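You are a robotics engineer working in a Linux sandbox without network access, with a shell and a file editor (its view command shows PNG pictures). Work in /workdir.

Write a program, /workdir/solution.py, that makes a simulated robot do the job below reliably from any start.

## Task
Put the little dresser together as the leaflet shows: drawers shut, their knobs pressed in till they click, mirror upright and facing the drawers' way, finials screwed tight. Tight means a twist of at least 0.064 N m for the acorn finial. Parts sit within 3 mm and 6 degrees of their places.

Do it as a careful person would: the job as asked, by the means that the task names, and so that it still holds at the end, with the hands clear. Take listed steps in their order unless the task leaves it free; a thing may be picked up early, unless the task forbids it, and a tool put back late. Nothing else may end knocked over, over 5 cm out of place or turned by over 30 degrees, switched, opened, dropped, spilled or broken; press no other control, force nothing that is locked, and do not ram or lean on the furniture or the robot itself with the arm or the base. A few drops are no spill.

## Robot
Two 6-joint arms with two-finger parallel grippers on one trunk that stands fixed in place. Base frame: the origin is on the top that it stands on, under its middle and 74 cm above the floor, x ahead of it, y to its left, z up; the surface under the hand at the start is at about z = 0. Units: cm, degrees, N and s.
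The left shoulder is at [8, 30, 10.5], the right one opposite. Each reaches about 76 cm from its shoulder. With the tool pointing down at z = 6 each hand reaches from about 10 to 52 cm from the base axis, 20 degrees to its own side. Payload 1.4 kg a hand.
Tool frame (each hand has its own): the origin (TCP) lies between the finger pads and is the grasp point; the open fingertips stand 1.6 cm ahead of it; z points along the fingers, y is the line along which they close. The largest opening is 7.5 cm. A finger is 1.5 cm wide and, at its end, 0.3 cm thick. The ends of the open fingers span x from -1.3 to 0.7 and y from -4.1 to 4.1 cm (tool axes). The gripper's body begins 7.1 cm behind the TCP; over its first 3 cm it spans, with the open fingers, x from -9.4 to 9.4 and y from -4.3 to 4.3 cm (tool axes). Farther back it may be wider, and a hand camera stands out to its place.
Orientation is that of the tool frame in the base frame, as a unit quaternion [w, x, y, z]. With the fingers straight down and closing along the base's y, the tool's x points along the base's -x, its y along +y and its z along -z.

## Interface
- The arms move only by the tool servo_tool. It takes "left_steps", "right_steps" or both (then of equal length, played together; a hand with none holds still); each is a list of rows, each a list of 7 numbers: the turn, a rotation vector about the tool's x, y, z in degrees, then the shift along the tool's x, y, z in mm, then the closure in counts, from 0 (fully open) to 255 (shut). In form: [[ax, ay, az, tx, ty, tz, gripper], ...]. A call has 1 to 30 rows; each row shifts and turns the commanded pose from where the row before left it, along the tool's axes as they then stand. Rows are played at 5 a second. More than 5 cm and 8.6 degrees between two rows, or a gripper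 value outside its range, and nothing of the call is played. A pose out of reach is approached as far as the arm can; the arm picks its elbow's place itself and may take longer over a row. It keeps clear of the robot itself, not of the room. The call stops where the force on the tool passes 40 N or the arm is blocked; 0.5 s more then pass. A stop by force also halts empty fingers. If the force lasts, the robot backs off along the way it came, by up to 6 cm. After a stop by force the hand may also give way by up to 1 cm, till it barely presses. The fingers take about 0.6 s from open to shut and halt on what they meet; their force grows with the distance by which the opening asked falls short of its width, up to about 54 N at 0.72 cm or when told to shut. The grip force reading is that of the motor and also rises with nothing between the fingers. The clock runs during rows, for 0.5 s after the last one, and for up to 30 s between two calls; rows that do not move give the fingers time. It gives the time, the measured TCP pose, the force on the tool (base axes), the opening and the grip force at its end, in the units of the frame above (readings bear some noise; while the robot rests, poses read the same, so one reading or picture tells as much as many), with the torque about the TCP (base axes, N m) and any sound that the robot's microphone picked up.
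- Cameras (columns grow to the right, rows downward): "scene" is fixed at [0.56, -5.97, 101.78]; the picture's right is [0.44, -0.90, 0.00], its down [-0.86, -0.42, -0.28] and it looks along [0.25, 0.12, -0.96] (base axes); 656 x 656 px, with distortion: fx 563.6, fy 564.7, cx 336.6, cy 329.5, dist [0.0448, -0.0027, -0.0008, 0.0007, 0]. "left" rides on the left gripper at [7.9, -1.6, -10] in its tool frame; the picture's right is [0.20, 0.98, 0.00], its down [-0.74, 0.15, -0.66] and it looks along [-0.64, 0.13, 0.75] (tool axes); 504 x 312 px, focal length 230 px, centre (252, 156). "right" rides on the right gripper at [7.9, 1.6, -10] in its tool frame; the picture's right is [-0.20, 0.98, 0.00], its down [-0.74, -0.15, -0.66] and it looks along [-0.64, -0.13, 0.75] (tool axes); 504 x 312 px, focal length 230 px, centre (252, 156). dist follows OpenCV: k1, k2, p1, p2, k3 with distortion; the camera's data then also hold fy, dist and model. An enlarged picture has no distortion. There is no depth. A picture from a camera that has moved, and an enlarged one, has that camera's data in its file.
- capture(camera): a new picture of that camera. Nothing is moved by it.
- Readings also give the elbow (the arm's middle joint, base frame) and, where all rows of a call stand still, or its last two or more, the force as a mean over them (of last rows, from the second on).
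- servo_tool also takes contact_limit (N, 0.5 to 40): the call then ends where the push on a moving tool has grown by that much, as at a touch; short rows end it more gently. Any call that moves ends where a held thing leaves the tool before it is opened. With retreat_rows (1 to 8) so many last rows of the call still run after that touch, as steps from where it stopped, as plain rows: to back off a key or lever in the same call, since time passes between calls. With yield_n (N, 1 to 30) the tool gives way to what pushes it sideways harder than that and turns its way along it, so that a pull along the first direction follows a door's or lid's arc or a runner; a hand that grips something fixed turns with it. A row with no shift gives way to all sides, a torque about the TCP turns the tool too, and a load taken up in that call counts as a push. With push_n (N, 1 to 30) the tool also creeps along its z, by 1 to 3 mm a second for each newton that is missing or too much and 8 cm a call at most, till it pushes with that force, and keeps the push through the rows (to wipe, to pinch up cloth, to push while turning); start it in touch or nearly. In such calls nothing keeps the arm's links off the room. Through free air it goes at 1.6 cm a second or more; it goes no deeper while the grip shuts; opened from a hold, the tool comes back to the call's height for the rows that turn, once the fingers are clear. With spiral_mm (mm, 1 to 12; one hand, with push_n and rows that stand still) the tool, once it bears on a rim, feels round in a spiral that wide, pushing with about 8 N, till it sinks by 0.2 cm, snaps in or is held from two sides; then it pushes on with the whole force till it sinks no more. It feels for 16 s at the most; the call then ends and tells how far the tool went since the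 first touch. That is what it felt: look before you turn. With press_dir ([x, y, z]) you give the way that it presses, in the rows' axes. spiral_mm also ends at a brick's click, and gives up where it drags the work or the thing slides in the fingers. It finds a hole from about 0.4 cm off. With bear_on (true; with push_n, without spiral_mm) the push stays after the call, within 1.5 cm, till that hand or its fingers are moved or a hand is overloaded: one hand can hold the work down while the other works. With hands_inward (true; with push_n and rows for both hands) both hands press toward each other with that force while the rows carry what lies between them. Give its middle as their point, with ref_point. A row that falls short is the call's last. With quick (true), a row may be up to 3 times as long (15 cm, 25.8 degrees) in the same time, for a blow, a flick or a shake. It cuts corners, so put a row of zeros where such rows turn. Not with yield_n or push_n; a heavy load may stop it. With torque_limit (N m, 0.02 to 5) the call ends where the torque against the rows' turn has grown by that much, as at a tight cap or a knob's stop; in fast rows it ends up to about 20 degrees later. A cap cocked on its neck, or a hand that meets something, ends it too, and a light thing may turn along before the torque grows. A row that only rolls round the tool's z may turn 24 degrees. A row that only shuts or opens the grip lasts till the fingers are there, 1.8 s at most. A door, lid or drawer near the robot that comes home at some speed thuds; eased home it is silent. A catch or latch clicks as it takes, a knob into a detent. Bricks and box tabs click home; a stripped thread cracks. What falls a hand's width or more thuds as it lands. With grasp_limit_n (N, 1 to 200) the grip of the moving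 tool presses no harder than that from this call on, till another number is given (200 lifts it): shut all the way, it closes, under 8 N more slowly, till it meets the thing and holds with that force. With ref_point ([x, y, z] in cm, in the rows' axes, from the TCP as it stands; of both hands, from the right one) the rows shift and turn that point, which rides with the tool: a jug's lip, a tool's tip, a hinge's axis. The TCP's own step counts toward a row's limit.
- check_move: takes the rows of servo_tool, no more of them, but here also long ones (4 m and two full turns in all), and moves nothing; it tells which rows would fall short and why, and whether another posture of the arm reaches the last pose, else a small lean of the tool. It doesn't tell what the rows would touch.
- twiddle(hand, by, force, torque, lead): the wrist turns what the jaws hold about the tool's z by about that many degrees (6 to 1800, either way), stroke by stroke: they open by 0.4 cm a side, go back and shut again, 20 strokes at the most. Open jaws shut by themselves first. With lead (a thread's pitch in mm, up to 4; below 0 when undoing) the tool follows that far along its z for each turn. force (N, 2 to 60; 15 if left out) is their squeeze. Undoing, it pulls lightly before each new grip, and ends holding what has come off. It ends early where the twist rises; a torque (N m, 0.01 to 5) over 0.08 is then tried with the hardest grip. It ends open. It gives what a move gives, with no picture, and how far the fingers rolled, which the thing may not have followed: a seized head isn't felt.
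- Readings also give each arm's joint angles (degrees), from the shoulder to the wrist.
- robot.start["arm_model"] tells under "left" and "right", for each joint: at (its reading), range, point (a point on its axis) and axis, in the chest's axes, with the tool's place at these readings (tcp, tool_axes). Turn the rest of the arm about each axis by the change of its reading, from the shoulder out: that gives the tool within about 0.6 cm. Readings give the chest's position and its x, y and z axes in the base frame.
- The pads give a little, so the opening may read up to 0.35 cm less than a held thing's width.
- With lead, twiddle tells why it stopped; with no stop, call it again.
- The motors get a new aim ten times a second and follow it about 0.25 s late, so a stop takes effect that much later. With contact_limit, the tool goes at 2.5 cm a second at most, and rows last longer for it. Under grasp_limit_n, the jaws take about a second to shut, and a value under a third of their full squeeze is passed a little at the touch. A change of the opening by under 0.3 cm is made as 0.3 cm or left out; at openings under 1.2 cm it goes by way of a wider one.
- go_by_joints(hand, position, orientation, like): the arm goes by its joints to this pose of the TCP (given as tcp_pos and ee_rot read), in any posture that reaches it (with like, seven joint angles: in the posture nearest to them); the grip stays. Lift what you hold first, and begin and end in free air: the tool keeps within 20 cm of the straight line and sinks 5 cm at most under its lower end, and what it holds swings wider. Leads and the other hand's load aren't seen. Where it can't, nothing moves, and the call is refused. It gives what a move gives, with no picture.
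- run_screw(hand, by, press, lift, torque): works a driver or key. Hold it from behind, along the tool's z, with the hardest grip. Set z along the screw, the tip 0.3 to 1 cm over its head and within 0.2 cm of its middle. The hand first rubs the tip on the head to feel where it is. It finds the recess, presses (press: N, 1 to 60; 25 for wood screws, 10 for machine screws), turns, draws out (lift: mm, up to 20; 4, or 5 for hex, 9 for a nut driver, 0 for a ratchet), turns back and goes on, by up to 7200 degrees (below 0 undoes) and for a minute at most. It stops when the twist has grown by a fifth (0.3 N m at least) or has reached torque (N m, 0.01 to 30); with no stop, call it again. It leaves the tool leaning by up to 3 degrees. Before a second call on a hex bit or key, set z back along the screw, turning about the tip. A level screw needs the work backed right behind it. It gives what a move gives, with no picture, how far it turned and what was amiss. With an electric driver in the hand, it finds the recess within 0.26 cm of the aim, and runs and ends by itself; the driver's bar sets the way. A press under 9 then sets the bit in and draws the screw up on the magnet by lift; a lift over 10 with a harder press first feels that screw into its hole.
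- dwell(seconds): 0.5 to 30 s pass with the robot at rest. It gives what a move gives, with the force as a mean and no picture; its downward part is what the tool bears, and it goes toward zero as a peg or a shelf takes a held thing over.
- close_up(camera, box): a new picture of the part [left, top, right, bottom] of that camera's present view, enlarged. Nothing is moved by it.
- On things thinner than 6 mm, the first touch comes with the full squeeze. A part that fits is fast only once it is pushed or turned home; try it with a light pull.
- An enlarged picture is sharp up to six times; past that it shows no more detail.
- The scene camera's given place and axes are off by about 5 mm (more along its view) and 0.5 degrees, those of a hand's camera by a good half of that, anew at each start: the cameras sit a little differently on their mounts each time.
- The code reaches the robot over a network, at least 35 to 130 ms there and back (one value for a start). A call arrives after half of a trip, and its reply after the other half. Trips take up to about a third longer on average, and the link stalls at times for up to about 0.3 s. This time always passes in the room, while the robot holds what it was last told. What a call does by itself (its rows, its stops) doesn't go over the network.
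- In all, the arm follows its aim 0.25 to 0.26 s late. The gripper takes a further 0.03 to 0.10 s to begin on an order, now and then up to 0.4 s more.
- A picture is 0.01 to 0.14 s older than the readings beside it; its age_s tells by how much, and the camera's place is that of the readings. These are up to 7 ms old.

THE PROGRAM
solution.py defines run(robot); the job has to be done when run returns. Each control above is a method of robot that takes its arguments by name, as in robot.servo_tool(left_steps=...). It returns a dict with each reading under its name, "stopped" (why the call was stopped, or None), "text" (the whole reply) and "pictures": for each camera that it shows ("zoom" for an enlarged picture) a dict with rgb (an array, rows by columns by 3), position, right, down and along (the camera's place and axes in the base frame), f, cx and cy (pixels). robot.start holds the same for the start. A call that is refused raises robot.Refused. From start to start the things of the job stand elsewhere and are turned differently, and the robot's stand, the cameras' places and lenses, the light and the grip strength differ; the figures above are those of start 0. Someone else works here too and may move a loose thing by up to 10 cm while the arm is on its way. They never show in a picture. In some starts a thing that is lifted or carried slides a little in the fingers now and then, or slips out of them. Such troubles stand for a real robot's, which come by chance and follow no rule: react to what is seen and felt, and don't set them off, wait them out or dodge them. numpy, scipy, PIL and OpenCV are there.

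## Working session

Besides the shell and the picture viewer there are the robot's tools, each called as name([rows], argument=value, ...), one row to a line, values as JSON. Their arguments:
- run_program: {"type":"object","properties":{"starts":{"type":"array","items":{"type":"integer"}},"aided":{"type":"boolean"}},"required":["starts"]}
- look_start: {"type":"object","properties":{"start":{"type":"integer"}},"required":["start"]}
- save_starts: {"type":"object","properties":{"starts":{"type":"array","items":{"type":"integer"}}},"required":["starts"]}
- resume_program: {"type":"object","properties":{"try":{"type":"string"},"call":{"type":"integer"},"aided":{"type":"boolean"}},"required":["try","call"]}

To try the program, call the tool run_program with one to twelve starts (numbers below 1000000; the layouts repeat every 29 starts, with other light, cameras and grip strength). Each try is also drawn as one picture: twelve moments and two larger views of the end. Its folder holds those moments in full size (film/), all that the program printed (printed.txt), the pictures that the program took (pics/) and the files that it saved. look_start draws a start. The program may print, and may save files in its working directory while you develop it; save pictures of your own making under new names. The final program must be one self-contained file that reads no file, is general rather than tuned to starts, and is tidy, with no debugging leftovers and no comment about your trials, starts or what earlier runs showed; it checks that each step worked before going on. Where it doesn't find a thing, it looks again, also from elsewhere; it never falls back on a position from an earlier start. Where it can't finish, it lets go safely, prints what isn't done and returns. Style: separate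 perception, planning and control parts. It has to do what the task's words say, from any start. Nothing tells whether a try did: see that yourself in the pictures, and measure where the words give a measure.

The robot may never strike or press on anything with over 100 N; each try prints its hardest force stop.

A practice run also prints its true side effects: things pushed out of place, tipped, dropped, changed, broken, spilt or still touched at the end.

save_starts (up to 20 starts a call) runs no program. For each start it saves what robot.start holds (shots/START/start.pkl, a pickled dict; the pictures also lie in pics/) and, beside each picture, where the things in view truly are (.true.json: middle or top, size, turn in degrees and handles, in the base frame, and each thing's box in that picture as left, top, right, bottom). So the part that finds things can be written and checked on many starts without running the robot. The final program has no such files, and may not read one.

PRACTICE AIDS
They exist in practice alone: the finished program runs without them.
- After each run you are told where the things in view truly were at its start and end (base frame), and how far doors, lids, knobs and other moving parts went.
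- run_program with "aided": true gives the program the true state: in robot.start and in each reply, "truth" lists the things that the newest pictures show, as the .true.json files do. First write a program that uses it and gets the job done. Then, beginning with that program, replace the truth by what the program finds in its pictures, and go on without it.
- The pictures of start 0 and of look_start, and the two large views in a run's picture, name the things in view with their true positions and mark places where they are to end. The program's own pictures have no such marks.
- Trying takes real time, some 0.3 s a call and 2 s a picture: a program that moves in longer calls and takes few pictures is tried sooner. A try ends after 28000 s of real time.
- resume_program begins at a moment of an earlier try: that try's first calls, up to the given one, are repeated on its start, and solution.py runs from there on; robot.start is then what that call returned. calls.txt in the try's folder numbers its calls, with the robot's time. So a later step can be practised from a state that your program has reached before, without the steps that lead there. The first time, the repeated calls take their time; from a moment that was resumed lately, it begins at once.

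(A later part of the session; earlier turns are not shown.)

```bash
cd /workdir; cat src/35_bench.py; cat src/60_job.py
```

```text
class Part(Node):
    """A thing on the bench. It is unknown, lies loose or in its holder, is held, or is fitted to the dresser."""

    def __init__(self, kind):
        super().__init__(kind.name, shape=kind.shape)
        self.kind, self.known, self.fitted, self.play, self.pivot = kind, False, False, None, np.eye(4)

    @property
    def middle(self):
        return apply(self.pose, self.shape.middle)

    @property
    def corners(self):
        return apply(self.pose, self.shape.corners)

    def angle_to(self, frame):
        return angle_between(self.pose[:3, 2], frame[:3, 2]) if self.kind.turned else distance(self.pose, frame)[1]

    def lay(self, frame):
        """Notes that it lies loose at about this pose."""
        self.parent, self.local, self.known, self.fitted, self.play = None, frame.copy(), True, False, None
        self.loosen()

    def ride(self, parent, frame, play, pivot=np.eye(4)):
        """Notes that it sits in or on something, with some play (cm, degrees) about a frame given in its own."""
        self.parent, self.known, self.fitted, self.play, self.pivot = parent, True, False, play, pivot
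        self.place(frame)
        self.loosen()

    def loosen(self, scale=1.0):
        """Allows for the ways in which it can lie otherwise than thought."""
        if self.play:
            self.doubt(*(scale * np.array(spread) for spread in self.play), self.pose @ self.pivot)
        elif self.kind.turned:
            along = unit(self.pose[:3, 2] * (1, 1, 0) + (1e-3, 0, 0))
            self.doubt((0.3 * scale, 0.3 * scale, 0.12), (0, 4 * scale, 5 * scale),
                       pose(self.middle, np.c_[along, np.cross(EZ, along), EZ]))
        else:
            self.doubt((0.25 * scale, 0.25 * scale, 0.01), (0.05, 0.05, 1.2 * scale), pose(self.middle))


class Bench:
    """What is known of the board and the parts, and the looking that keeps it up to date."""

    def __init__(self, link):
        self.link, self.start = link, link.robot.start['pictures']
        self.overhead = Node('scene camera', camera_pose(self.start['scene']))
        self.board, self.chest = Part(BOARD), Part(CHEST)
        self.kit = [Part(kind) for kind, *_ in KIT]
        self.drawers, self.knobs, (self.rail,), self.posts, (self.mirror,) = (
            [part for part in self.kit if part.kind is kind] for kind in (DRAWER, KNOB, RAIL, POST, MIRROR))
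        self.finials = [Part(FINIAL), Part(FINIAL)]
        self.parts = [self.board, self.chest] + self.kit + self.finials

    def known(self):
        return [part for part in self.parts if part.known]

    def scene(self):
        return self.known() + [hand.node for hand in self.link.hands]

    def support(self, points):
        """Height of the board or the table under points."""
        local = apply(inverse(self.board.pose), points)
        return BOARD_TOP * ((np.abs(local[..., 0]) < 36) & (np.abs(local[..., 1]) < 15))

    def resting(self, part):
        """The pose in which a part comes to lie when it is let go where it is."""
        frame = part.pose
        if part.kind.turned:
            attitude = min(part.kind.attitudes, key=lambda other: abs(other[2, 2] - frame[2, 2]))
            yaw = np.degrees(np.arctan2(frame[0, 2], -frame[1, 2]))
        else:
            attitude = max(part.kind.attitudes, key=lambda other: other[2, :3] @ frame[2, :3])
            yaw = yaw_of(frame[:3, :3] @ attitude[:3, :3].T)
        return flat(*part.middle[:2], self.support(part.middle), yaw) @ attitude

    def view(self, hand=None, box=None, picture=None):
        """A picture from a hand or, with none, from the scene camera."""
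        picture = picture or self.link.picture(hand.side if hand else 'scene', box)
        screens = [other.spheres()[0] + (0, 0, 0, 0.4) for other in self.link.hands if other is not hand]
        return View(picture, hand.camera if hand else self.overhead, np.vstack(screens))

    def close_view(self, hand, points, least=130):
        """An enlarged picture round some points, or None if they are not in the camera's field."""
        wide = View(self.start[hand.side if hand else 'scene'], hand.camera if hand else self.overhead)
        pixels, depths = wide.project(np.asarray(points))
        pixels = pixels[(depths > 3) & wide.inside(pixels, -30)]
        if not len(pixels):
            return None
        size = wide.size * np.clip(max((np.ptp(pixels, axis=0) + 30) / wide.size), least / wide.size[0], 1)
        corner = np.clip((pixels.min(0) + pixels.max(0) - size) / 2, 0, wide.size - size)
        return self.view(hand, np.r_[corner, corner + size])

    def measure(self, views, subjects=()):
        """Fits the cameras' carriers and the subjects to some views. Returns the subjects that were recognised."""
        hands = [hand for hand in self.link.hands if any(view.camera is hand.camera for view in views)]
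        carriers = [hand.node for hand in hands] + [self.overhead] * any(view.camera is self.overhead for view in views)
        parts = list(subjects) + [part for part in (self.board, self.chest) if part.known and part not in subjects]
        widened = False
        while True:
            pairs = [(view, part) for view in views for part in parts if self._may_show(view, part)]
            fit = Fit(carriers + [part for part in subjects if part in parts], self.scene())
            for carrier in carriers:
                fit.hunt([(view, part) for view, part in pairs if carrier in view.camera.chain()
                          and carrier not in part.chain()], [carrier])
            for part in fit.free[len(carriers):]:
                fit.hunt([(view, shown) for view, shown in pairs if part in shown.chain()], [part])
            fit.refine(pairs)
            evidence = {part: fit.evidence(part) for part in parts}
            absent = [part for part, (share, count) in evidence.items() if count and share < 0.33]
            if not absent:
                break
            fit.undo()
            if widened:
                parts = [part for part in parts if part not in absent]
            else:
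                widened = True
                for hand in hands:
                    hand.distrust()
        for hand in hands:
            hand.learn(fit.cov_of(hand.node))
        self.last_fit = fit
        return [part for part in subjects if part in parts and evidence[part][1] >= 20]

    @staticmethod
    def _may_show(view, part):
        pixel, depth = view.project(part.middle)
        return depth > -part.shape.radius and (depth < 2 * part.shape.radius
                                               or view.inside(pixel, -1.5 * part.shape.radius * view.focal[0] / depth))

    def calibrate(self, hand, view):
        """Finds how a hand's camera sits on its mount, from the edges of the fingers."""
        size, view.size = view.size, np.minimum(view.size, (view.size[0], 225))
        fit = Fit([hand.camera], [hand.node])
        fit.hunt([(view, hand.node)])
        fit.refine([(view, hand.node)])
        view.size = size
        if fit.evidence()[0] < 0.35:
            fit.undo()

    def find_board(self):
        """Finds the board with the kit in its holders, and the hands' true places beside it, in the first pictures."""
        solids = list(BOARD.shape.solids)
        for kind, home, *_ in KIT:
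            solids += [Solid(*np.split(apply(home, solid.corners), 2), solid.material) for solid in kind.shape.solids]
        views = [self.view(hand, picture=self.start[hand.side]) for hand in self.link.hands]
        overhead = self.view(picture=self.start['scene'])
        for hand, view in zip(self.link.hands, views):
            self.calibrate(hand, view)
        maps = [ColourMap(view, [hand.node for hand in self.link.hands]) for view in [overhead] + views]
        spots = np.stack(np.meshgrid(np.arange(24, 41, 0.8), np.arange(-8, 13, 0.8), 0), -1).reshape(-1, 3)
        guesses = likely_poses(maps, Shape(solids), CORK, [turn(EZ, yaw) for yaw in range(-104, -75, 2)], spots, 45, 1)
        if not guesses:
            raise Trouble('the board was not found')
        self.board.lay(guesses[0][1])
        for part, (_, home, cm, degrees) in zip(self.kit, KIT):
            part.ride(self.board, self.board.pose @ home, (cm, degrees))
        self.board.loosen(3)
        self.overhead.doubt(0.3, 0.3)
        fit = Fit([self.board, self.overhead], self.scene())
        pairs = [(overhead, part) for part in self.known()]
        fit.hunt(pairs, [self.board])
        fit.refine(pairs)
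        self.overhead.doubt(0.1, 0.1)
        for view in views:
            self.measure([view], [part for part in self.kit if part.shape.radius > 4])
        return [overhead] + views

    def find(self, part, views, centre, radius):
        """Searches some views for a part that lies loose within a radius of a point."""
        kind, part.known = part.kind, False
        maps = [ColourMap(view, self.scene()) for view in views]
        step = float(np.clip(kind.shape.radius / 8, 0.35, 1.0))
        spots = np.stack(np.meshgrid(*[np.arange(-radius, radius, step)] * 2, 0), -1).reshape(-1, 3)
        spots = spots[np.linalg.norm(spots, axis=1) < radius] + (centre[0], centre[1], 0)
        spots[:, 2] = self.support(spots)
        height = apply(kind.attitudes[0], kind.shape.middle)[2] * EZ
        votes = [m.vote(spots + height, kind.colour) for m in maps]
        if kind is not MIRROR:
            spots = spots[np.max([chance * usable for chance, usable in votes], 0) > 0.4]
        yaws = range(0, 360, 30 if kind.turned else 10)
        attitudes = [turn(EZ, yaw) @ attitude for attitude in kind.attitudes
                     for yaw in ([0] if kind.turned and attitude[2, 2] > 0.99 else yaws)]
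        best = 0.42, None
        for colours, frame in likely_poses(maps, kind.shape, kind.colour, attitudes, spots, 9 if kind.turned else 16):
            part.lay(frame)
            part.loosen(2.5)
            fit, pairs = Fit([part], self.scene()), [(view, part) for view in views]
            fit.hunt(pairs)
            fit.refine(pairs)
            share, count = fit.evidence()
            if count >= 10 and share + 0.15 * min(colours - 0.4, 0.4) > best[0]:
                best = share + 0.15 * min(colours - 0.4, 0.4), part.pose
        part.known = best[1] is not None
        if part.known:
            part.lay(best[1])
        self.last_score = best[0]
        return part.known


# ======================================================================================================
# The job
# ======================================================================================================

class Job(Worker):
    def survey(self):
        bench = self.bench
        views = bench.find_board()
        if not bench.find(bench.chest, views, bench.board.middle, 14):
            raise Trouble('the chest was not found')
        for finial in bench.finials:
            bench.find(finial, views, apply(bench.board.pose, (25, -5, 0)), 24)

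    def set_chest(self):
        chest = self.bench.chest
        for _ in range(6):
            route = self.planner.chest_route()
            if not route:
                return
            choice = self.planner.drag(route)
            if choice is None:
                raise Trouble('the chest cannot be reached')
            hand = choice.hand
            self.take(chest, choice, 45)
            self.make_way(hand, [frame @ choice.grip.tool for frame in choice.end[::4]])
            hand.glide(*[frame @ inverse(chest.local) for frame in choice.end], pace=0.5, free=False)
            self.let_go(hand)
            self.look([hand], [chest], doubt=2)

    def drawer_seat(self, index):
        return Seat(self.bench.drawers[index], self.bench.chest, shift((5.3, -5.3)[index], -5.635, 4.02), EY, (0, 9.63, 0), 9.63,
                    0.8, ((0.06, 0.4, 0.08), (0.5, 0.3, 0.6)), (1.5, 0, 0), (0, 0, 0.1))

    def put_drawer(self, index):
        seat = self.drawer_seat(index)
        hand = self.fetch(seat, [self.link.left], seat.depth + 1.8, 3.0)
        grip = inverse(seat.part.local)
        lifting = [shift(z=rise) @ turn_about((0, -0.25, 2.1), EX, lean) @ grip for rise, lean in ((1.5, 5), (3.0, 15), (4.2, 25))]
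        shutting = shift(0, -1.25, 1.0) @ turn(EX, 25) @ pose(axes=grip[:3, :3]) @ pose(-FINGERTIP)
        ahead = [seat.pose(3.0) @ tool for tool in [grip] + lifting] + [seat.pose() @ shutting]
        self.brace(hand.other, seat, self.swept(hand, ahead, 3.0), 14)
        self.enter(hand, seat, 1.5)
        for short in (6.0, 3.0):
            hand.glide(self.tool_for(seat, short), pace=0.15, free=False)
            if seat.short() > short + 0.5:
                hand.press(self.tool_for(seat, short), 1.5 * seat.way_in, seat.entry, 0.3, 14)
                hand.relax()
        self.check(seat)
        if seat.short() > 5:
            raise Trouble('the drawer jams')
        seat.local = shift(z=-0.15) @ seat.local
        self.leave(hand, seat, [seat.part.pose @ tool for tool in lifting])
        self.shut_drawer(hand, seat, shutting)
        self.unbrace(hand.other)

    def shut_drawer(self, hand, seat, shutting):
        self.check(seat, first=True)
        before = seat.pose(seat.short() + 0.9) @ shutting
        above = shift(z=max(hand.pose[2, 3] - before[2, 3], 2.2)) @ before
        hand.glide(above)
        hand.set_gap(0, 15)
        hand.glide(before)
        hand.glide(seat.pose() @ shutting, pace=0.12, free=False)
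        for force in (3, 7, 12):
            hand.press(seat.pose() @ shutting, force * seat.way_in, apply(seat.pose() @ shutting, FINGERTIP))
            seat.part.place(seat.pose(np.clip((seat.pose() @ shutting - hand.pose)[:3, 3] @ seat.way_in, 0, 3)))
            hand.relax()
            self.check(seat, first=True)
            if seat.short() < 0.15:
                break
        hand.glide(seat.pose(1.5) @ shutting, shift(z=2.5) @ seat.pose(1.5) @ shutting)
        if seat.short() > 0.25:
            raise Trouble('the drawer would not shut')

    def knob_seat(self, index):
        return Seat(self.bench.knobs[index], self.bench.drawers[index], shift(0, -0.99, 0.1) @ turn(EX, -90), EZ, (0, 0, 0.88), 0.88,
                    0.3, ((0.02, 0.02, 0.2), (1.0, 1.0, 0)))

    def put_knob(self, index):
        seat = self.knob_seat(index)
        hand = self.fetch(seat, [self.link.left], seat.depth + 1.6, 0, liking=lambda tool: 2 * tool[:3, 2] @ seat.way_in, grip=54)
        self.brace(hand.other, seat, self.swept(hand, [self.tool_for(seat, 0)], 3.5), 14)
        self.enter(hand, seat, 2.0)
        self.click_in(hand, seat)
        self.leave(hand, seat)
        self.check(seat)
        self.unbrace(hand.other)

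    def click_in(self, hand, seat):
        other, before = hand.other, 0
        self.link.sounds.clear()
        for force in (5, 8, 11, 14, 18, 22, 26, 30):
            holding = -max(14, 0.8 * force) * EZ - 0.5 * force * seat.way_in
            self.link.play({hand: hand.pressing(self.tool_for(seat, 0), force * seat.way_in, seat.entry, since=before / force),
                            other: other.pressing(other.bracing, holding, apply(other.bracing, FINGERTIP), since=0.9)})
            before = force
            self.check(seat)
            log('force', force, self.link.sounds, DEV['reply']['left_force'], DEV['reply']['right_force'])
            if 'click' in self.link.sounds:
                break
        self.link.play({hand: hand.easing(), other: other.easing()})

    def rail_seat(self):
        return Seat(self.bench.rail, self.bench.chest, shift(0, 2.07, 6.6), -EZ, (0, 0, 0), 0.8, 0.4,
                    ((0.05, 0.05, 0.1), (3.0, 0.5, 0.4)), (6, 2, 0))

    def put_rail(self):
        seat = self.rail_seat()
        hand = self.fetch(seat, self.link.hands, seat.depth + 2.0, 0)
        self.watch_entry(hand, seat, 0, None)
        self.enter(hand, seat, 2.0)
        self.push_home(hand, seat, (3, 8, 14, 20, 27))
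        self.leave(hand, seat)
        self.check(seat)

    def post_seat(self, index):
        return Seat(self.bench.posts[index], self.bench.chest, flat((-8.8, 8.8)[index], 2.07, 6.56, 180 * index), -EZ, (0, 0, 0), 2.03, 0.5,
                    ((0.03, 0.03, 0.15), (1.0, 1.0, 1.5)), (4, 4, 0))

    def put_post(self, index):
        seat = self.post_seat(index)
        hand = self.fetch(seat, self.link.hands, seat.depth + 1.6, 0, grip=54)
        self.watch_entry(hand, seat, 0, None)
        self.enter(hand, seat, 2.0)
        self.push_home(hand, seat, (3, 8, 14, 20, 27))
        self.leave(hand, seat)
        self.check(seat)

    def steps(self):
        return [('survey', self.survey), ('chest', self.set_chest), ('drawer0', lambda: self.put_drawer(0)),
                ('drawer1', lambda: self.put_drawer(1)), ('knob0', lambda: self.put_knob(0)), ('knob1', lambda: self.put_knob(1)),
                ('rail', self.put_rail), ('post0', lambda: self.put_post(0)), ('post1', lambda: self.put_post(1))]
```

```bash
cd /workdir; cat src/40_plan.py
```

```text
# ======================================================================================================
# Planning: kinematics, clearances and paths
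# ======================================================================================================

DOWN = pose(axes=np.diag([-1.0, 1.0, -1.0]))
JOINTS = [0, 1, 3, 4, 5, 6]
SQUARE = np.array([0.0, 0.0, 90.0, 90.0, 90.0, 0.0])
JOINT_AXES = np.array([EZ, EY, EY, EY, EX, EZ])
OPEN = 7.5
MAST = np.array([((-9, -5.5, 0), (5.3, 5.5, 12)), ((-30, -3, 12), (0.5, 3, 90))], float)
FINGERTIP = np.array([-0.1, 0.0, 1.7])


def tool_at(position, heading, tilt=0.0):
    """Tool pose with the fingers down, then raised by tilt toward heading. The camera is on the other side."""
    return pose(position) @ turn(EZ, heading) @ turn(EY, -tilt) @ DOWN


class Kinematics:
    """One arm. Joint angles are counted from the square posture, about the axes JOINT_AXES."""

    def __init__(self, model, chest):
        at, points, axes = (np.array(model[key], float)[JOINTS] for key in ('at', 'point', 'axis'))
        motion, self.points, self.signs = np.eye(4), np.zeros((6, 3)), np.zeros(6)
        for i in range(6):
            self.points[i] = apply(motion, points[i]) + chest
            self.signs[i] = np.sign(motion[:3, :3] @ axes[i] @ JOINT_AXES[i])
            motion = motion @ turn_about(points[i], axes[i], SQUARE[i] - at[i])
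        self.points[:, 1] = self.points[0, 1]
        self.points[4, 0] = self.points[5, 0] = self.points[3, 0]
        self.tool = pose(apply(motion, model['tcp']) + chest) @ DOWN
        self.tool[1, 3] = self.points[0, 1]
        self.limits = np.sort((np.array(model['range'], float)[JOINTS] - SQUARE[:, None]) * self.signs[:, None], 1)

    def from_readings(self, angles):
        return (np.array(angles, float)[JOINTS] - SQUARE) * self.signs

    def links(self, joints):
        """For postures (n by 6), the motion of each link from the square posture (n by 6 by 4 by 4)."""
        joints = np.radians(np.atleast_2d(joints))
        steps = np.tile(np.eye(4), (len(joints), 6, 1, 1))
        for i, axis in enumerate(JOINT_AXES.argmax(1)):
            a, b = (axis + 1) % 3, (axis + 2) % 3
            steps[:, i, a, a] = steps[:, i, b, b] = np.cos(joints[:, i])
            steps[:, i, b, a], steps[:, i, a, b] = np.sin(joints[:, i]), -np.sin(joints[:, i])
            steps[:, i, :3, 3] = self.points[i] - steps[:, i, :3, :3] @ self.points[i]
            if i:
                steps[:, i] = steps[:, i - 1] @ steps[:, i]
        return steps

    def forward(self, joints):
        tools = self.links(joints)[:, 5] @ self.tool
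        return tools if np.ndim(joints) > 1 else tools[0]

    def jacobian(self, joints):
        """Shift (cm) and turn (radians) of the tool, in base axes, for each degree of each joint."""
        links = self.links(joints)[0]
        axes = np.einsum('iab,ib->ia', links[:, :3, :3], JOINT_AXES)
        points = np.einsum('iab,ib->ia', links[:, :3, :3], self.points) + links[:, :3, 3]
        return np.radians(np.c_[np.cross(axes, (links[5] @ self.tool)[:3, 3] - points), axes].T)

    def solve(self, tools):
        """The posture for each tool pose, whatever the joint limits; NaN where it is too far."""
        base, shoulder, elbow, pitch, wrist = self.points[:5]
        motion = np.asarray(tools) @ inverse(self.tool)
        centre = motion[..., :3, :3] @ wrist + motion[..., :3, 3] - base
        azimuth = np.arctan2(centre[..., 1], centre[..., 0])
        cos, sin = np.cos(azimuth)[..., None], np.sin(azimuth)[..., None]
        row_x = cos * motion[..., 0, :3] + sin * motion[..., 1, :3]
        row_y = cos * motion[..., 1, :3] - sin * motion[..., 0, :3]
        slope = np.arctan2(row_x[..., 2], motion[..., 2, 2])
        drop = pitch[2] - wrist[2]
        out = np.hypot(centre[..., 0], centre[..., 1]) + drop * np.sin(slope) - (shoulder - base)[0]
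        up = centre[..., 2] + drop * np.cos(slope) - (shoulder - base)[2]
        upper, fore = norm(elbow - shoulder), norm(pitch - elbow)
        bend = (out ** 2 + up ** 2 - upper ** 2 - fore ** 2) / (2 * upper * fore)
        bend = np.arccos(np.where(np.abs(bend) < 1, bend, np.nan))
        lean = np.arctan2(out, up) - np.arctan2(fore * np.sin(bend), upper + fore * np.cos(bend))
        bend = bend - np.arctan2((pitch - elbow)[0], (pitch - elbow)[2])
        return wrap(np.degrees(np.stack([azimuth, lean, bend, slope - lean - bend, -np.arcsin(np.clip(row_y[..., 2], -1, 1)),
                                         np.arctan2(row_y[..., 0], row_y[..., 1])], -1)))

    def nearest(self, tools, offset=0.0):
        """Postures within the joint limits for some tool poses. Where need be, the tool leans to keep its place."""
        tools = np.array(tools)
        for _ in range(4):
            wanted = self.solve(tools)
            joints = np.clip(wanted, self.limits[:, 0] + offset + 1.5, self.limits[:, 1] + offset - 1.5)
            if not (np.abs(joints - wanted) > 0.1).any():
                break
            tools[:, :3, :3] = self.forward(joints)[:, :3, :3]
        return joints

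    def slack(self, joints):
        """Degrees left to the nearest joint limit; below zero if the posture is impossible."""
        room = np.minimum(joints - self.limits[:, 0], self.limits[:, 1] - joints).min(-1)
        return np.where(np.isnan(room), -99.0, room)


def beads(start, end, count, radius):
    return np.c_[np.linspace(start, end, count), np.full(count, radius)]


def finger_beads(gap):
    """Spheres that fill both fingers, in the tool's frame."""
    rows = []
    for z, back, count, thick in ((1.45, -0.7, 4, 0.32), (0.9, -1.25, 4, 0.42), (0.3, -1.85, 5, 0.52), (-0.4, -2.5, 5, 0.64),
                                  (-1.2, -3.2, 5, 0.85), (-2.1, -4.1, 5, 1.2), (-3.2, -5.3, 5, 1.7), (-4.7, -8.2, 6, 2.3)):
        for side in (-1, 1):
            y = side * (gap + thick) / 2
            rows.append(beads((0.65 - thick / 2, y, z), (back + thick / 3, y, z), count, thick / 2))
    return np.vstack(rows)


def gripper_beads(gap, camera_y):
    """Spheres that fill the gripper's body and its camera, in the tool's frame."""
    width = max(3.1, gap / 2 + 1.4)
    return np.vstack([beads((-0.5, y, -6.6), (-8.3, y, -6.6), 5, 1.45) for y in np.linspace(-width, width, 5)]
                     + [beads((-4.4, 0, -10), (-4.4, 0, -13), 2, 3.6), beads((-8.4, 0, -9.5), (-8.4, 0, -9.5), 1, 2.2),
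                        beads((0, 0.3 * camera_y, -11.5), (6.5, camera_y, -11.2), 5, 1.1),
                        beads((8.7, 1.1 * camera_y, -10.9), (8.7, 1.1 * camera_y, -10.9), 1, 2.1)])


def moved_beads(frames, spheres):
    """Spheres (m by 4) carried by frames (n by 4 by 4), as n by m by 4."""
    result = np.empty((len(frames), len(spheres), 4))
    result[..., :3] = spheres[:, :3] @ frames[:, :3, :3].transpose(0, 2, 1) + frames[:, None, :3, 3]
    result[..., 3] = spheres[:, 3]
    return result


def bead_gaps(a, b):
    """Least gap between two sets of spheres, for each of n postures."""
    squares = np.sum(a[..., :3] ** 2, -1)[..., :, None] + np.sum(b[..., :3] ** 2, -1)[..., None, :]
    apart = np.sqrt(np.maximum(squares - 2 * a[..., :3] @ np.swapaxes(b[..., :3], -1, -2), 0))
    return ((apart - b[..., None, :, 3]).min(-1) - a[..., 3]).min(-1)


def box_gaps(spheres, obstacles, horizon=2.5):
    """Least gap between spheres (n by m by 4) and the obstacles, each a pose with boxes (k by low, high by 3)."""
    centres, radii = np.ascontiguousarray(spheres[..., :3].reshape(-1, 3).T), spheres[..., 3].ravel()
    gaps, reach = np.full(len(radii), horizon), radii + horizon
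    for frame, boxes in obstacles:
        local = frame[:3, :3].T @ centres - (frame[:3, 3] @ frame[:3, :3])[:, None]
        low, high = boxes[:, 0].T[..., None], boxes[:, 1].T[..., None]
        near = np.flatnonzero(np.maximum(low.min(1) - local, local - high.max(1)).max(0) < reach)
        if len(near):
            beyond = np.maximum(low - local[:, None, near], local[:, None, near] - high)
            apart = np.sqrt(np.sum(np.maximum(beyond, 0) ** 2, 0)) + np.minimum(beyond.max(0), 0)
            gaps[near] = np.minimum(gaps[near], apart.min(0) - radii[near])
    return gaps.reshape(spheres.shape[:2]).min(1)


class Body:
    """The room that one arm takes up."""

    def __init__(self, kinematics, camera_y):
        self.kinematics, self.camera_y = kinematics, camera_y
        base, shoulder, elbow, pitch, wrist = kinematics.points[:5]
        self.parts = [(0, np.vstack([beads(base - 3 * EZ, base, 2, 4.3), beads(shoulder, shoulder, 1, 4.8)])),
                      (1, beads(shoulder + 5 * EZ, elbow - 4 * EZ, 6, 3.7)),
                      (2, np.vstack([beads(elbow, elbow + (3, 0, 5), 2, 5.2), beads(elbow + (8, 0, 6), pitch, 6, 3.8)])),
                      (3, np.vstack([beads(wrist + 4.5 * EX, wrist + 7.3 * EX, 2, 3.8), beads(wrist, pitch + (4, 0, -2), 2, 3.8)]))]

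    def spheres(self, joints, gap):
        """Spheres of the arm, of the gripper's body and of the fingers, and the tool's poses."""
        links = self.kinematics.links(joints)
        tools = links[:, 5] @ self.kinematics.tool
        arm = np.concatenate([moved_beads(links[:, link], spheres) for link, spheres in self.parts], 1)
        return arm, moved_beads(tools, gripper_beads(gap, self.camera_y)), moved_beads(tools, finger_beads(gap)), tools


class Room:
    """What one arm has to keep clear of, for a given opening and load.

    The robot guards itself by its readings, which lie an offset from the truth; guarded are the spheres that it sees."""

    def __init__(self, body, obstacles, others, gap, load, touchable, offset, guarded):
        self.body, self.obstacles, self.others, self.gap, self.load = body, obstacles, others, gap, load
        self.touchable, self.offset, self.guarded = touchable, offset, guarded

    def clearance(self, joints):
        """Least gap for each posture. The arm and the gripper's body are asked for more than fingers and load."""
        joints = np.atleast_2d(joints)
        slack = self.body.kinematics.slack(joints - self.offset)
        result = np.minimum(slack, -1.0)
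        valid = slack >= 0
        if valid.any():
            arm, gripper, fingers, tools = self.body.spheres(joints[valid], self.gap)
            if self.load is not None:
                fingers = np.concatenate([fingers, moved_beads(tools, self.load)], 1)
            hand, bulk = np.concatenate([gripper, fingers[:, ::3]], 1), np.concatenate([arm[:, 3:], gripper], 1)
            result[valid] = np.min([box_gaps(bulk, self.obstacles + self.touchable) - 0.3, box_gaps(fingers, self.obstacles),
                                    bead_gaps(hand, arm[:, :9]) + 0.3,
                                    bead_gaps(np.concatenate([arm, hand], 1), self.others) - 0.3], 0)
            valid &= result > 0
        if valid.any():
            read = np.concatenate(self.body.spheres(joints[valid] - self.offset, self.gap)[:2], 1)
            gaps = np.minimum(bead_gaps(read, self.guarded) - 0.5, box_gaps(read, [(np.eye(4), MAST)]))
            result[valid] = np.minimum(result[valid], 1.0 + 1.5 * gaps)
        return result

    def roughly(self, joints):
        """A quick upper limit to the clearance, from the far corners of the gripper alone."""
        corners = np.array([(0, 0, 1.3, 0.3), (8.7, self.body.camera_y, -10.9, 2.0), (-8.3, 0, -6.6, 1.4), (-4.4, 0, -19, 3.5)])
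        spheres = moved_beads(self.body.kinematics.forward(joints), corners)
        return np.minimum(box_gaps(spheres, self.obstacles), bead_gaps(spheres, self.others[::2]))

    def between(self, a, b, step=1.2):
        """Postures on the straight way through joint space, about a step (cm) apart."""
        count = int(np.abs(b - a) @ [0.8, 0.8, 0.6, 0.5, 0.35, 0.2] / step / 1.4) + 2
        return np.linspace(a, b, count)

    def passable(self, a, b, margin):
        postures = self.between(a, b)
        return all(len(part) == 0 or self.clearance(part).min() >= margin for part in (postures[3::6], postures))

    def path(self, start, goal, margin):
        """Postures that lead from start to goal by straight moves with a margin all round, or None."""
        lines = []
        for end in (start, goal):
            way_out = self.way_out(end, margin)
            if way_out is None:
                return None
            lines.append([end] + list(self._line(end, np.linspace(0, 1, int(norm(way_out) + 1.99))[1:, None] * way_out)))
        middle = self._search(lines[0][-1], lines[1][-1], margin - 0.05)
        return None if middle is None else lines[0][:-1] + middle + lines[1][-2::-1]

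    def _line(self, joints, shifts):
        kinematics = self.body.kinematics
        tools = np.tile(kinematics.forward(joints), (len(shifts), 1, 1))
        tools[:, :3, 3] += shifts
        return kinematics.nearest(tools, self.offset)

    def way_out(self, joints, margin, least=0.0, sideways=True):
        """A short straight shift of the tool from a tight place to one with the margin, or None."""
        here = self.clearance(joints)[0]
        if here >= margin and not least:
            return np.zeros(3)
        back = -self.body.kinematics.forward(joints)[:3, 2]
        directions = [back, EZ, unit(back + EZ)] + [unit(EZ * up + flat(0, 0, 0, a)[:3, 0]) for up in (1, 0) for a in range(0, 360, 45)]
        lengths, best = np.arange(0.5, 9, 0.5), (np.inf, None)
        for index, direction in enumerate(directions):
            if index == 3 and (best[0] < 8 or not sideways):
                break
            gaps = self.clearance(self._line(joints, lengths[:, None] * direction))
            free = (gaps >= margin) & (lengths >= least)
            if free.any():
                end = int(np.argmax(free))
                cost = np.sum(np.maximum(margin - gaps[:end], 0)) + 30 * max(0, min(here, 0.5) - gaps[:end + 1].min())
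                if cost < best[0]:
                    best = cost, direction * lengths[end]
        return best[1]

    def retreat(self, joints, least):
        """The shift that draws the fingers off a thing, backward or upward."""
        backs = (self.way_out(joints, margin, least, False) for margin in (1.6, 0.8, 0.1))
        return next((back for back in backs if back is not None), -4 * self.body.kinematics.forward(joints)[:3, 2])

    def _search(self, start, goal, margin):
        if self.passable(start, goal, margin):
            return [start, goal]
        detours = [[self._line(end, [rise * EZ])[0] for end in (start, goal)] for rise in (4, 8, 12, 17)]
        detours += [[end + share * np.array([0, -14, -12, -10, 0, 0]) for end in (start, goal)] for share in (0.5, 1.0)]
        for first, second in detours + list(itertools.product(*zip(*detours[1::2]))):
            way = [start, first, second, goal]
            if self.clearance([first, second]).min() >= margin and all(self.passable(a, b, margin) for a, b in zip(way, way[1:])):
                return self._shortened(way, margin)
        random = np.random.default_rng(0)
        low = np.minimum(start, goal) - [25, 30, 30, 35, 25, 30]
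        high = np.maximum(start, goal) + [25, 15, 15, 10, 25, 30]
        trees = [[[start]], [[goal]]]
        for count in range(300):
            grown, other = trees[count % 2], trees[1 - count % 2]
            aim = random.uniform(low, high)
            branch = min(grown, key=lambda way: norm(way[-1] - aim))
            postures = self.between(branch[-1], aim)[1:]
            blocked = np.flatnonzero(self.clearance(postures) < margin + 0.1)
            reached = blocked[0] - 2 if len(blocked) else len(postures) - 1
            if reached < 0:
                continue
            grown.append(branch + [postures[reached]])
            partner = min(other, key=lambda way: norm(way[-1] - postures[reached]))
            if self.passable(postures[reached], partner[-1], margin):
                way = grown[-1] + partner[::-1]
                return self._shortened(way[::-1] if count % 2 else way, margin)
        return None

    def _shortened(self, way, margin):
        result, index = [way[0]], 0
        while index < len(way) - 1:
            index = next(k for k in range(len(way) - 1, index, -1) if k == index + 1 or self.passable(way[index], way[k], margin))
            result.append(way[index])
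        return result


def paced(kinematics, way, pace):
    """Postures, one for each row, along a way through joint space; they slow down at its corners and its ends."""
    steps = np.diff(way, axis=0)
    ways = unit(steps)
    corners = [0] + [i + 1 for i in range(len(steps) - 1) if ways[i] @ ways[i + 1] < 0.85] + [len(steps)]
    rows = []
    for first, last in zip(corners, corners[1:]):
        dense = np.vstack([way[first]] + [np.linspace(way[i], way[i + 1], 4)[1:] for i in range(first, last)])
        tools = kinematics.forward(dense)
        cosines = (np.einsum('nab,nab->n', tools[1:, :3, :3], tools[:-1, :3, :3]) - 1) / 2
        lengths = np.max([np.linalg.norm(np.diff(tools[:, :3, 3], axis=0), axis=1) / 3.2,
                          np.degrees(np.arccos(np.clip(cosines, -1, 1))) / 6.0, np.abs(np.diff(dense, axis=0)).max(1) / 6.0], 0)
        total = np.r_[0, np.cumsum(lengths + 1e-9)]
        times = np.linspace(0, 1, int(total[-1] / pace) + 3)[1:]
        marks = total[-1] * (0.3 * times + 0.7 * times ** 2 * (3 - 2 * times))
        rows += list(np.column_stack([np.interp(marks, total, column) for column in dense.T]))
    return np.array(rows)
```

```bash
cd /workdir; cat src/45_planner.py
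```

```text
LIFT = 3.2
REST = np.array([0.0, -28.0, 22.0, -24.0, 0.0, 0.0])

# The table, the arms' foot plates and the wall in the base frame; what stands behind the board in its frame.
FURNITURE = np.vstack([MAST, [((-30, -90, -9), (110, 90, 0)), ((-1, 20, 0), (13, 40, 1)), ((-1, -40, 0), (13, -20, 1)),
                              ((-30, 58, 0), (110, 90, 90))]])
BACKDROP = np.array([((-50, 15.8, 0), (-10, 40, 11.5))]
                    + [((-12, 15.8 + step, 0), (48, 40, 2.67 * (step + 1))) for step in range(10)], float)


class Choice:
    """A hand, a grip, and the part's poses when it is taken and when it is let go."""

    def __init__(self, score, hand, grip, start, end):
        self.score, self.hand, self.grip, self.start, self.end = score, hand, grip, start, end


class Planner:
    """Chooses grips, viewpoints and routes among the things on the bench."""

    SPARE = 1.4

    def __init__(self, bench):
        self.bench, self.hands = bench, bench.link.hands

    def obstacles(self, without=()):
        bench, held = self.bench, [hand.load for hand in self.hands]
        found = [(np.eye(4), FURNITURE), (bench.board.pose, BACKDROP)]
        if not bench.chest.known:
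            found.append((bench.board.pose, np.array([((-18, -17, 0), (18, 15, 9.5))], float)))
        return found + [(part.pose, part.kind.boxes) for part in bench.known() if part not in without and part not in held]

    def room(self, hand, gap=None, without=(), touchable=(), alone=False):
        """The room for a hand as it is now. With alone, it is empty and the other arm is taken to be out of the way."""
        others, guarded = (hand.other.body.parts[0][1],) * 2 if alone else (hand.other.bulk(), hand.other.as_read())
        load = None if alone or not hand.load else moved_beads(hand.load.local[None], hand.load.kind.beads)[0]
        return Room(hand.body, self.obstacles(tuple(without) + tuple(touchable)), others, hand.gap if gap is None else gap,
                    load, [(part.pose, part.kind.boxes) for part in touchable], hand.offset, guarded)

    def rate(self, hand, part, grips, frames, present=False, ample=0.6):
        """How well each grip suits each of some poses of the part; below zero, not at all. Present, it lies there now."""
        tools = np.array(frames)[None] @ np.array([grip.tool for grip in grips]).reshape(-1, 1, 4, 4)
        joints = hand.kinematics.solve(tools)
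        slack = hand.kinematics.slack(joints - hand.offset)
        widths = np.broadcast_to(np.array([grip.width for grip in grips])[:, None], slack.shape)
        scores = np.full(slack.shape, -99.0)
        for width in np.unique(widths):
            chosen = (widths == width) & (slack > 3) & (tools[..., 2, 2] < 0.1)
            if chosen.any():
                room = self.room(hand, width + self.SPARE, alone=True, without=[part] * (not present or part.kind.turned))
                gaps = room.clearance(joints[chosen])
                if present:
                    fingers = moved_beads(tools[chosen], finger_beads(width))
                    gaps = np.minimum(gaps, box_gaps(fingers, self.obstacles([part])))
                scores[chosen] = np.where(gaps > 0.05, 3 + 0.6 * np.minimum(gaps / ample, 1) + np.minimum(slack[chosen], 15) / 30, -99)
        far = np.linalg.norm(tools[..., :2, 3] - hand.kinematics.points[0, :2], axis=-1)
        return scores - part.kind.turned * tools[..., 2, 1] ** 2 - 0.15 * (1 + tools[..., 2, 2]) - far / 60

    @staticmethod
    def spun(part, frame, lying):
        """The poses that are as good as a given one. A turned part that lies is taken from its sides."""
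        if not part.kind.turned:
            return [frame]
        if not lying or abs(frame[2, 2]) > 0.9:
            return [frame @ turn(EZ, spin) for spin in range(0, 360, 15)]
        level = np.degrees(np.arctan2(frame[2, 1], frame[2, 0]))
        return [frame @ turn(EZ, level + half + lean) for half in (0, 180) for lean in (0, -15, 15, -30, 30)]

    def choose(self, part, ends, hands, start=None, setting_down=False, liking=None):
        """The best way to take a part from where it lies, or from a start, through other poses with one grip; or None."""
        best = None
        for hand in hands:
            starts = self.spun(part, part.pose if start is None else start, True)
            taking = self.rate(hand, part, part.kind.grips, starts, start is None)
            usable = np.flatnonzero(taking.max(1) > 0)
            lifted = self.rate(hand, part, [part.kind.grips[i] for i in usable], [shift(z=LIFT) @ frame for frame in starts], ample=1.6)
            taking = np.minimum(taking[usable], lifted)
            grips, taking = [part.kind.grips[i] for i in usable[taking.max(1) > 0]], taking[taking.max(1) > 0]
            variants = [self.spun(part, end, setting_down) for end in ends]
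            total = np.min([self.rate(hand, part, grips, frames) for frames in variants], 0)
            for index, variant in zip(*np.nonzero(total > 0)):
                grip, end = grips[index], variants[-1][variant]
                score = total[index, variant] + taking[index].max() - grip.cost + (liking(end @ grip.tool) if liking else 0)
                if best is None or score > best.score:
                    best = Choice(score, hand, grip, starts[taking[index].argmax()], end)
        return best

    def pick_corner(self, hand, seat):
        """Lets that corner of a held part lead which suits the arm best."""
        def ease(lean):
            seat.lean = lean
            joints = hand.kinematics.solve(seat.offered(seat.depth + 0.6) @ inverse(seat.part.local))
            return hand.kinematics.slack(joints - hand.offset) + 5 * min(room.clearance(joints)[0], 1)

        room = self.room(hand, alone=True)
        seat.lean = max([seat.lean * (a, b, 1) for a in (1, -1) for b in (1, -1)], key=ease)

    def station(self, part, ends, hands):
        """How to move a part to a place from which one of some hands can bring it to its ends; or None."""
        bench, best = self.bench, (0, None)
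        others = [(other.pose, other.kind.boxes) for other in bench.known() if other not in (part, bench.board)]
        places = [bench.board.pose @ home for kind, home, *_ in KIT if kind is part.kind]
        for place in places:
            if box_gaps(moved_beads(place[None], part.kind.beads), others)[0] < 0.5 or distance(place, part.pose)[0] < 1:
                continue
            second = self.choose(part, ends, hands, start=place)
            first = second and self.choose(part, [shift(z=3) @ place, place], self.hands, setting_down=True)
            if first and min(first.score, second.score) > best[0]:
                best = min(first.score, second.score), first
        return best[1]

    def vantage(self, hand, points, spheres=np.zeros((2, 0, 4)), **wishes):
        """A posture, clear of some spheres, from which a hand's camera sees some points; or None."""
        target, kinematics = np.mean(points, 0), hand.kinematics
        bearing = np.degrees(np.arctan2(*(target - kinematics.points[0])[1::-1]))
        turns = np.array([turn(EZ, bearing + heading) @ turn(EX, lean) @ tool_at((0, 0, 0), 0, tilt)
                          for heading in range(-120, 121, 15) for lean in (-30, 0, 30) for tilt in range(-30, 61, 15)])
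        spots = apply(hand.camera.local, [far * unit((right, down, 1)) for far in (18, 22, 27, 34)
                                          for right in (-0.5, 0, 0.5) for down in (-0.38, -0.15)])
        tools = np.repeat(turns, len(spots), 0)
        tools[:, :3, 3] = target - np.einsum('nab,mb->nma', turns[:, :3, :3], spots).reshape(-1, 3)
        joints = np.vstack([hand.posture, kinematics.solve(tools)])
        moves = np.abs(joints - hand.posture).max(1)
        return self._best_view(hand, self.room(hand), joints, 0.15 * (moves < 0.1) - moves / 300, points, spheres, **wishes)

    def brace(self, hand, seat, spheres):
        """A posture in which a hand's shut fingers bear on the chest's top behind a seat, and its camera sees that seat."""
        chest = self.bench.chest
        line = apply(inverse(chest.pose), seat.entry)[0]
        spots = [(line + aside, y, CHEST_TOP) for aside in (0, -2.5, 2.5, -5, 5, -8, 8) for y in (-3.5, -1.5, 0.3, 3.4, 4.5)
                 if abs(line + aside) < (10.5 if y < -1 or y > 4 else 6)]
        turns = [turn(EZ, heading) @ turn(EX, lean) @ tool_at((0, 0, 0), 0, tilt) for heading in range(0, 360, 15)
                 for lean in range(-30, 31, 10) for tilt in range(-30, 31, 10)]
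        tools = np.array([chest.pose @ pose(spot) @ turned @ pose(-FINGERTIP) for spot in spots for turned in turns])
        joints = hand.kinematics.solve(tools)
        scores = -0.3 * np.repeat(np.abs(np.array(spots)[:, 0] - line), len(turns)) - 4 * (1 + tools[:, 2, 2])
        scores[hand.kinematics.slack(joints - hand.offset) < 9] = np.nan
        room, spheres = self.room(hand, 0.0, touchable=[chest]), (spheres[0], spheres[1] + (0, 0, 0, 1.0))
        return self._best_view(hand, room, joints, scores, seat.landmarks(), spheres, toward=seat.way_in, blind=2.0)

    def _best_view(self, hand, room, joints, scores, points, spheres, across=None, toward=None, blind=9.0):
        """Of some postures with their scores, the free one with the best view of some points.

        The view is better near, at right angles to across and along toward. Blind is the cost of none at all."""
        points, kinematics = np.asarray(points), hand.kinematics
        room.others, room.guarded = np.vstack([room.others, spheres[0]]), np.vstack([room.guarded, spheres[1]])
        usable = (kinematics.slack(joints) > 3) & (np.abs(joints[:, 0]) < 100) & (joints[:, 1] > -35) & np.isfinite(scores)
        usable[usable] = room.roughly(joints[usable]) > 1.8
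        joints, scores = joints[usable], scores[usable]
        tools = kinematics.forward(joints)
        cameras = tools @ hand.camera.local
        rays = points.mean(0) - cameras[:, :3, 3]
        far, rays = np.linalg.norm(rays, axis=1), unit(rays)
        local = np.einsum('nab,na->nb', cameras[:, :3, :3], rays)
        outside = (np.abs(local[:, 0]) > 0.75 * local[:, 2]) | (np.abs(local[:, 1] + 0.2 * local[:, 2]) > 0.33 * local[:, 2])
        scores = scores - far / 14 - blind * outside
        scores += (0 if across is None else -1.5 * (rays @ unit(across)) ** 2) + (0 if toward is None else 1.5 * rays @ unit(toward))
        order, best = np.argsort(-scores)[:1500], (-np.inf, None)
        screens, fingers = np.vstack([*hand.other.spheres(), spheres[0]]), finger_beads(room.gap)
        for batch in np.array_split(order, len(order) // 80 + 1):
            if len(batch) and scores[batch[0]] > best[0]:
                for index in batch[room.clearance(joints[batch]) > 1.6][::2]:
                    if scores[index] > best[0]:
                        hiding = np.vstack([screens, moved_beads(tools[index, None], fingers)[0]])
                        best = max(best, (scores[index] + 2.5 * (self._seen(cameras[index, :3, 3], points, hiding) - 1), index))
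        return None if best[1] is None else joints[best[1]]

    def _seen(self, eye, points, screens):
        """The share of the points that nothing hides from an eye."""
        far, rays = np.linalg.norm(points - eye, axis=1), unit(points - eye)
        standing = [part for part in self.bench.known() if part not in [hand.load for hand in self.hands]]
        return np.mean(np.minimum(cast(standing, eye, rays)[0] + 0.5, screened(screens, eye, rays)) > far)

    def chest_route(self):
        """Poses that lead the chest, clear of the kit, to where both arms can work on it; none if it is there."""
        bench, board = self.bench, self.bench.board.pose
        local = inverse(board) @ bench.chest.pose
        now = np.r_[local[:2, 3], yaw_of(local)]
        ahead = float(np.clip(apply(inverse(board), (35, board[1, 3], 0))[1], -3, 7))
        outline = np.array([(x, y, 1.5, 0) for x in np.linspace(-11.4, 11.4, 17) for y in np.linspace(-5.7, 5.7, 9)
                            if abs(x) > 11 or abs(y) > 5.5])
        obstacles = [(part.pose, part.kind.boxes) for part in bench.known() if part is not bench.chest]
        small = [(part.pose, part.kind.boxes) for part in bench.finials if part.known]

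        def frames(states):
            return np.array([board @ flat(x, y, BOARD_TOP, yaw) for x, y, yaw in states])

        def leg(a, b):
            return list(np.linspace(a, b, int(max(norm(b[:2] - a[:2]) / 0.7, abs(b[2] - a[2]) / 4)) + 2)[1:])

        def cramped(states):
            return 10 * np.sum(1.2 - box_gaps(moved_beads(frames(states), outline), obstacles, 1.2))

        def unhandy(state):
            return 0.3 * abs(state[0]) + cramped([state]) + 4 - box_gaps(moved_beads(frames([state]), outline), small)[0]

        goal = min((np.array([x, ahead, 0.0]) for x in (0, -1, -2, -3)), key=unhandy)
        if abs(now[2]) < 6 and abs(now[0] - goal[0]) < 2 and -0.8 < now[1] - goal[1] < 2 and unhandy(now) < unhandy(goal) + 1.5:
            return []
        routes = []
        for yaw in {0.0, 360.0 * np.sign(now[2]) * (abs(now[2]) > 140)}:
            for x, y in itertools.product((-3, -1.5, 0, 1.5), (-3, 0, 3)):
                for share in (0.0, 0.4):
                    marks = [now, np.r_[x, y, now[2] + share * (yaw - now[2]) / 2], np.r_[x, y, yaw - share * (yaw - now[2]) / 2],
                             np.r_[goal[:2], yaw]]
                    routes.append(sum((leg(a, b) for a, b in zip(marks, marks[1:])), []))
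            routes.append(leg(now, np.r_[goal[:2], yaw]))
        return list(frames(min(routes, key=lambda states: len(states) + 2 * cramped(states[::2]))))

    def drag(self, route):
        """The hand and grip that can lead the chest farthest along a route, with the poses that it reaches."""
        chest, best = self.bench.chest, (0, None)
        grips = [grip for grip in chest.kind.grips if grip.tool[2, 2] < -0.999 and grip.tool[2, 3] > 9.3]
        for hand, grip in itertools.product(self.hands, grips):
            joints = hand.kinematics.solve(np.array([chest.pose] + route) @ grip.tool)
            gaps = self.room(hand, grip.width + self.SPARE, without=[chest], alone=True).clearance(joints)
            slack = hand.kinematics.slack(joints - hand.offset)
            count = int(np.argmin(np.r_[(gaps > 1.0) & (slack > 5), False])) - 1
            score = count + min(gaps[:count + 1].min(initial=9), 3) / 6 + min(slack[:count + 1].min(initial=40), 40) / 80
            if count > 0 and score > best[0]:
                best = score, Choice(score, hand, grip, chest.pose, route[:count])
        return best[1]
```

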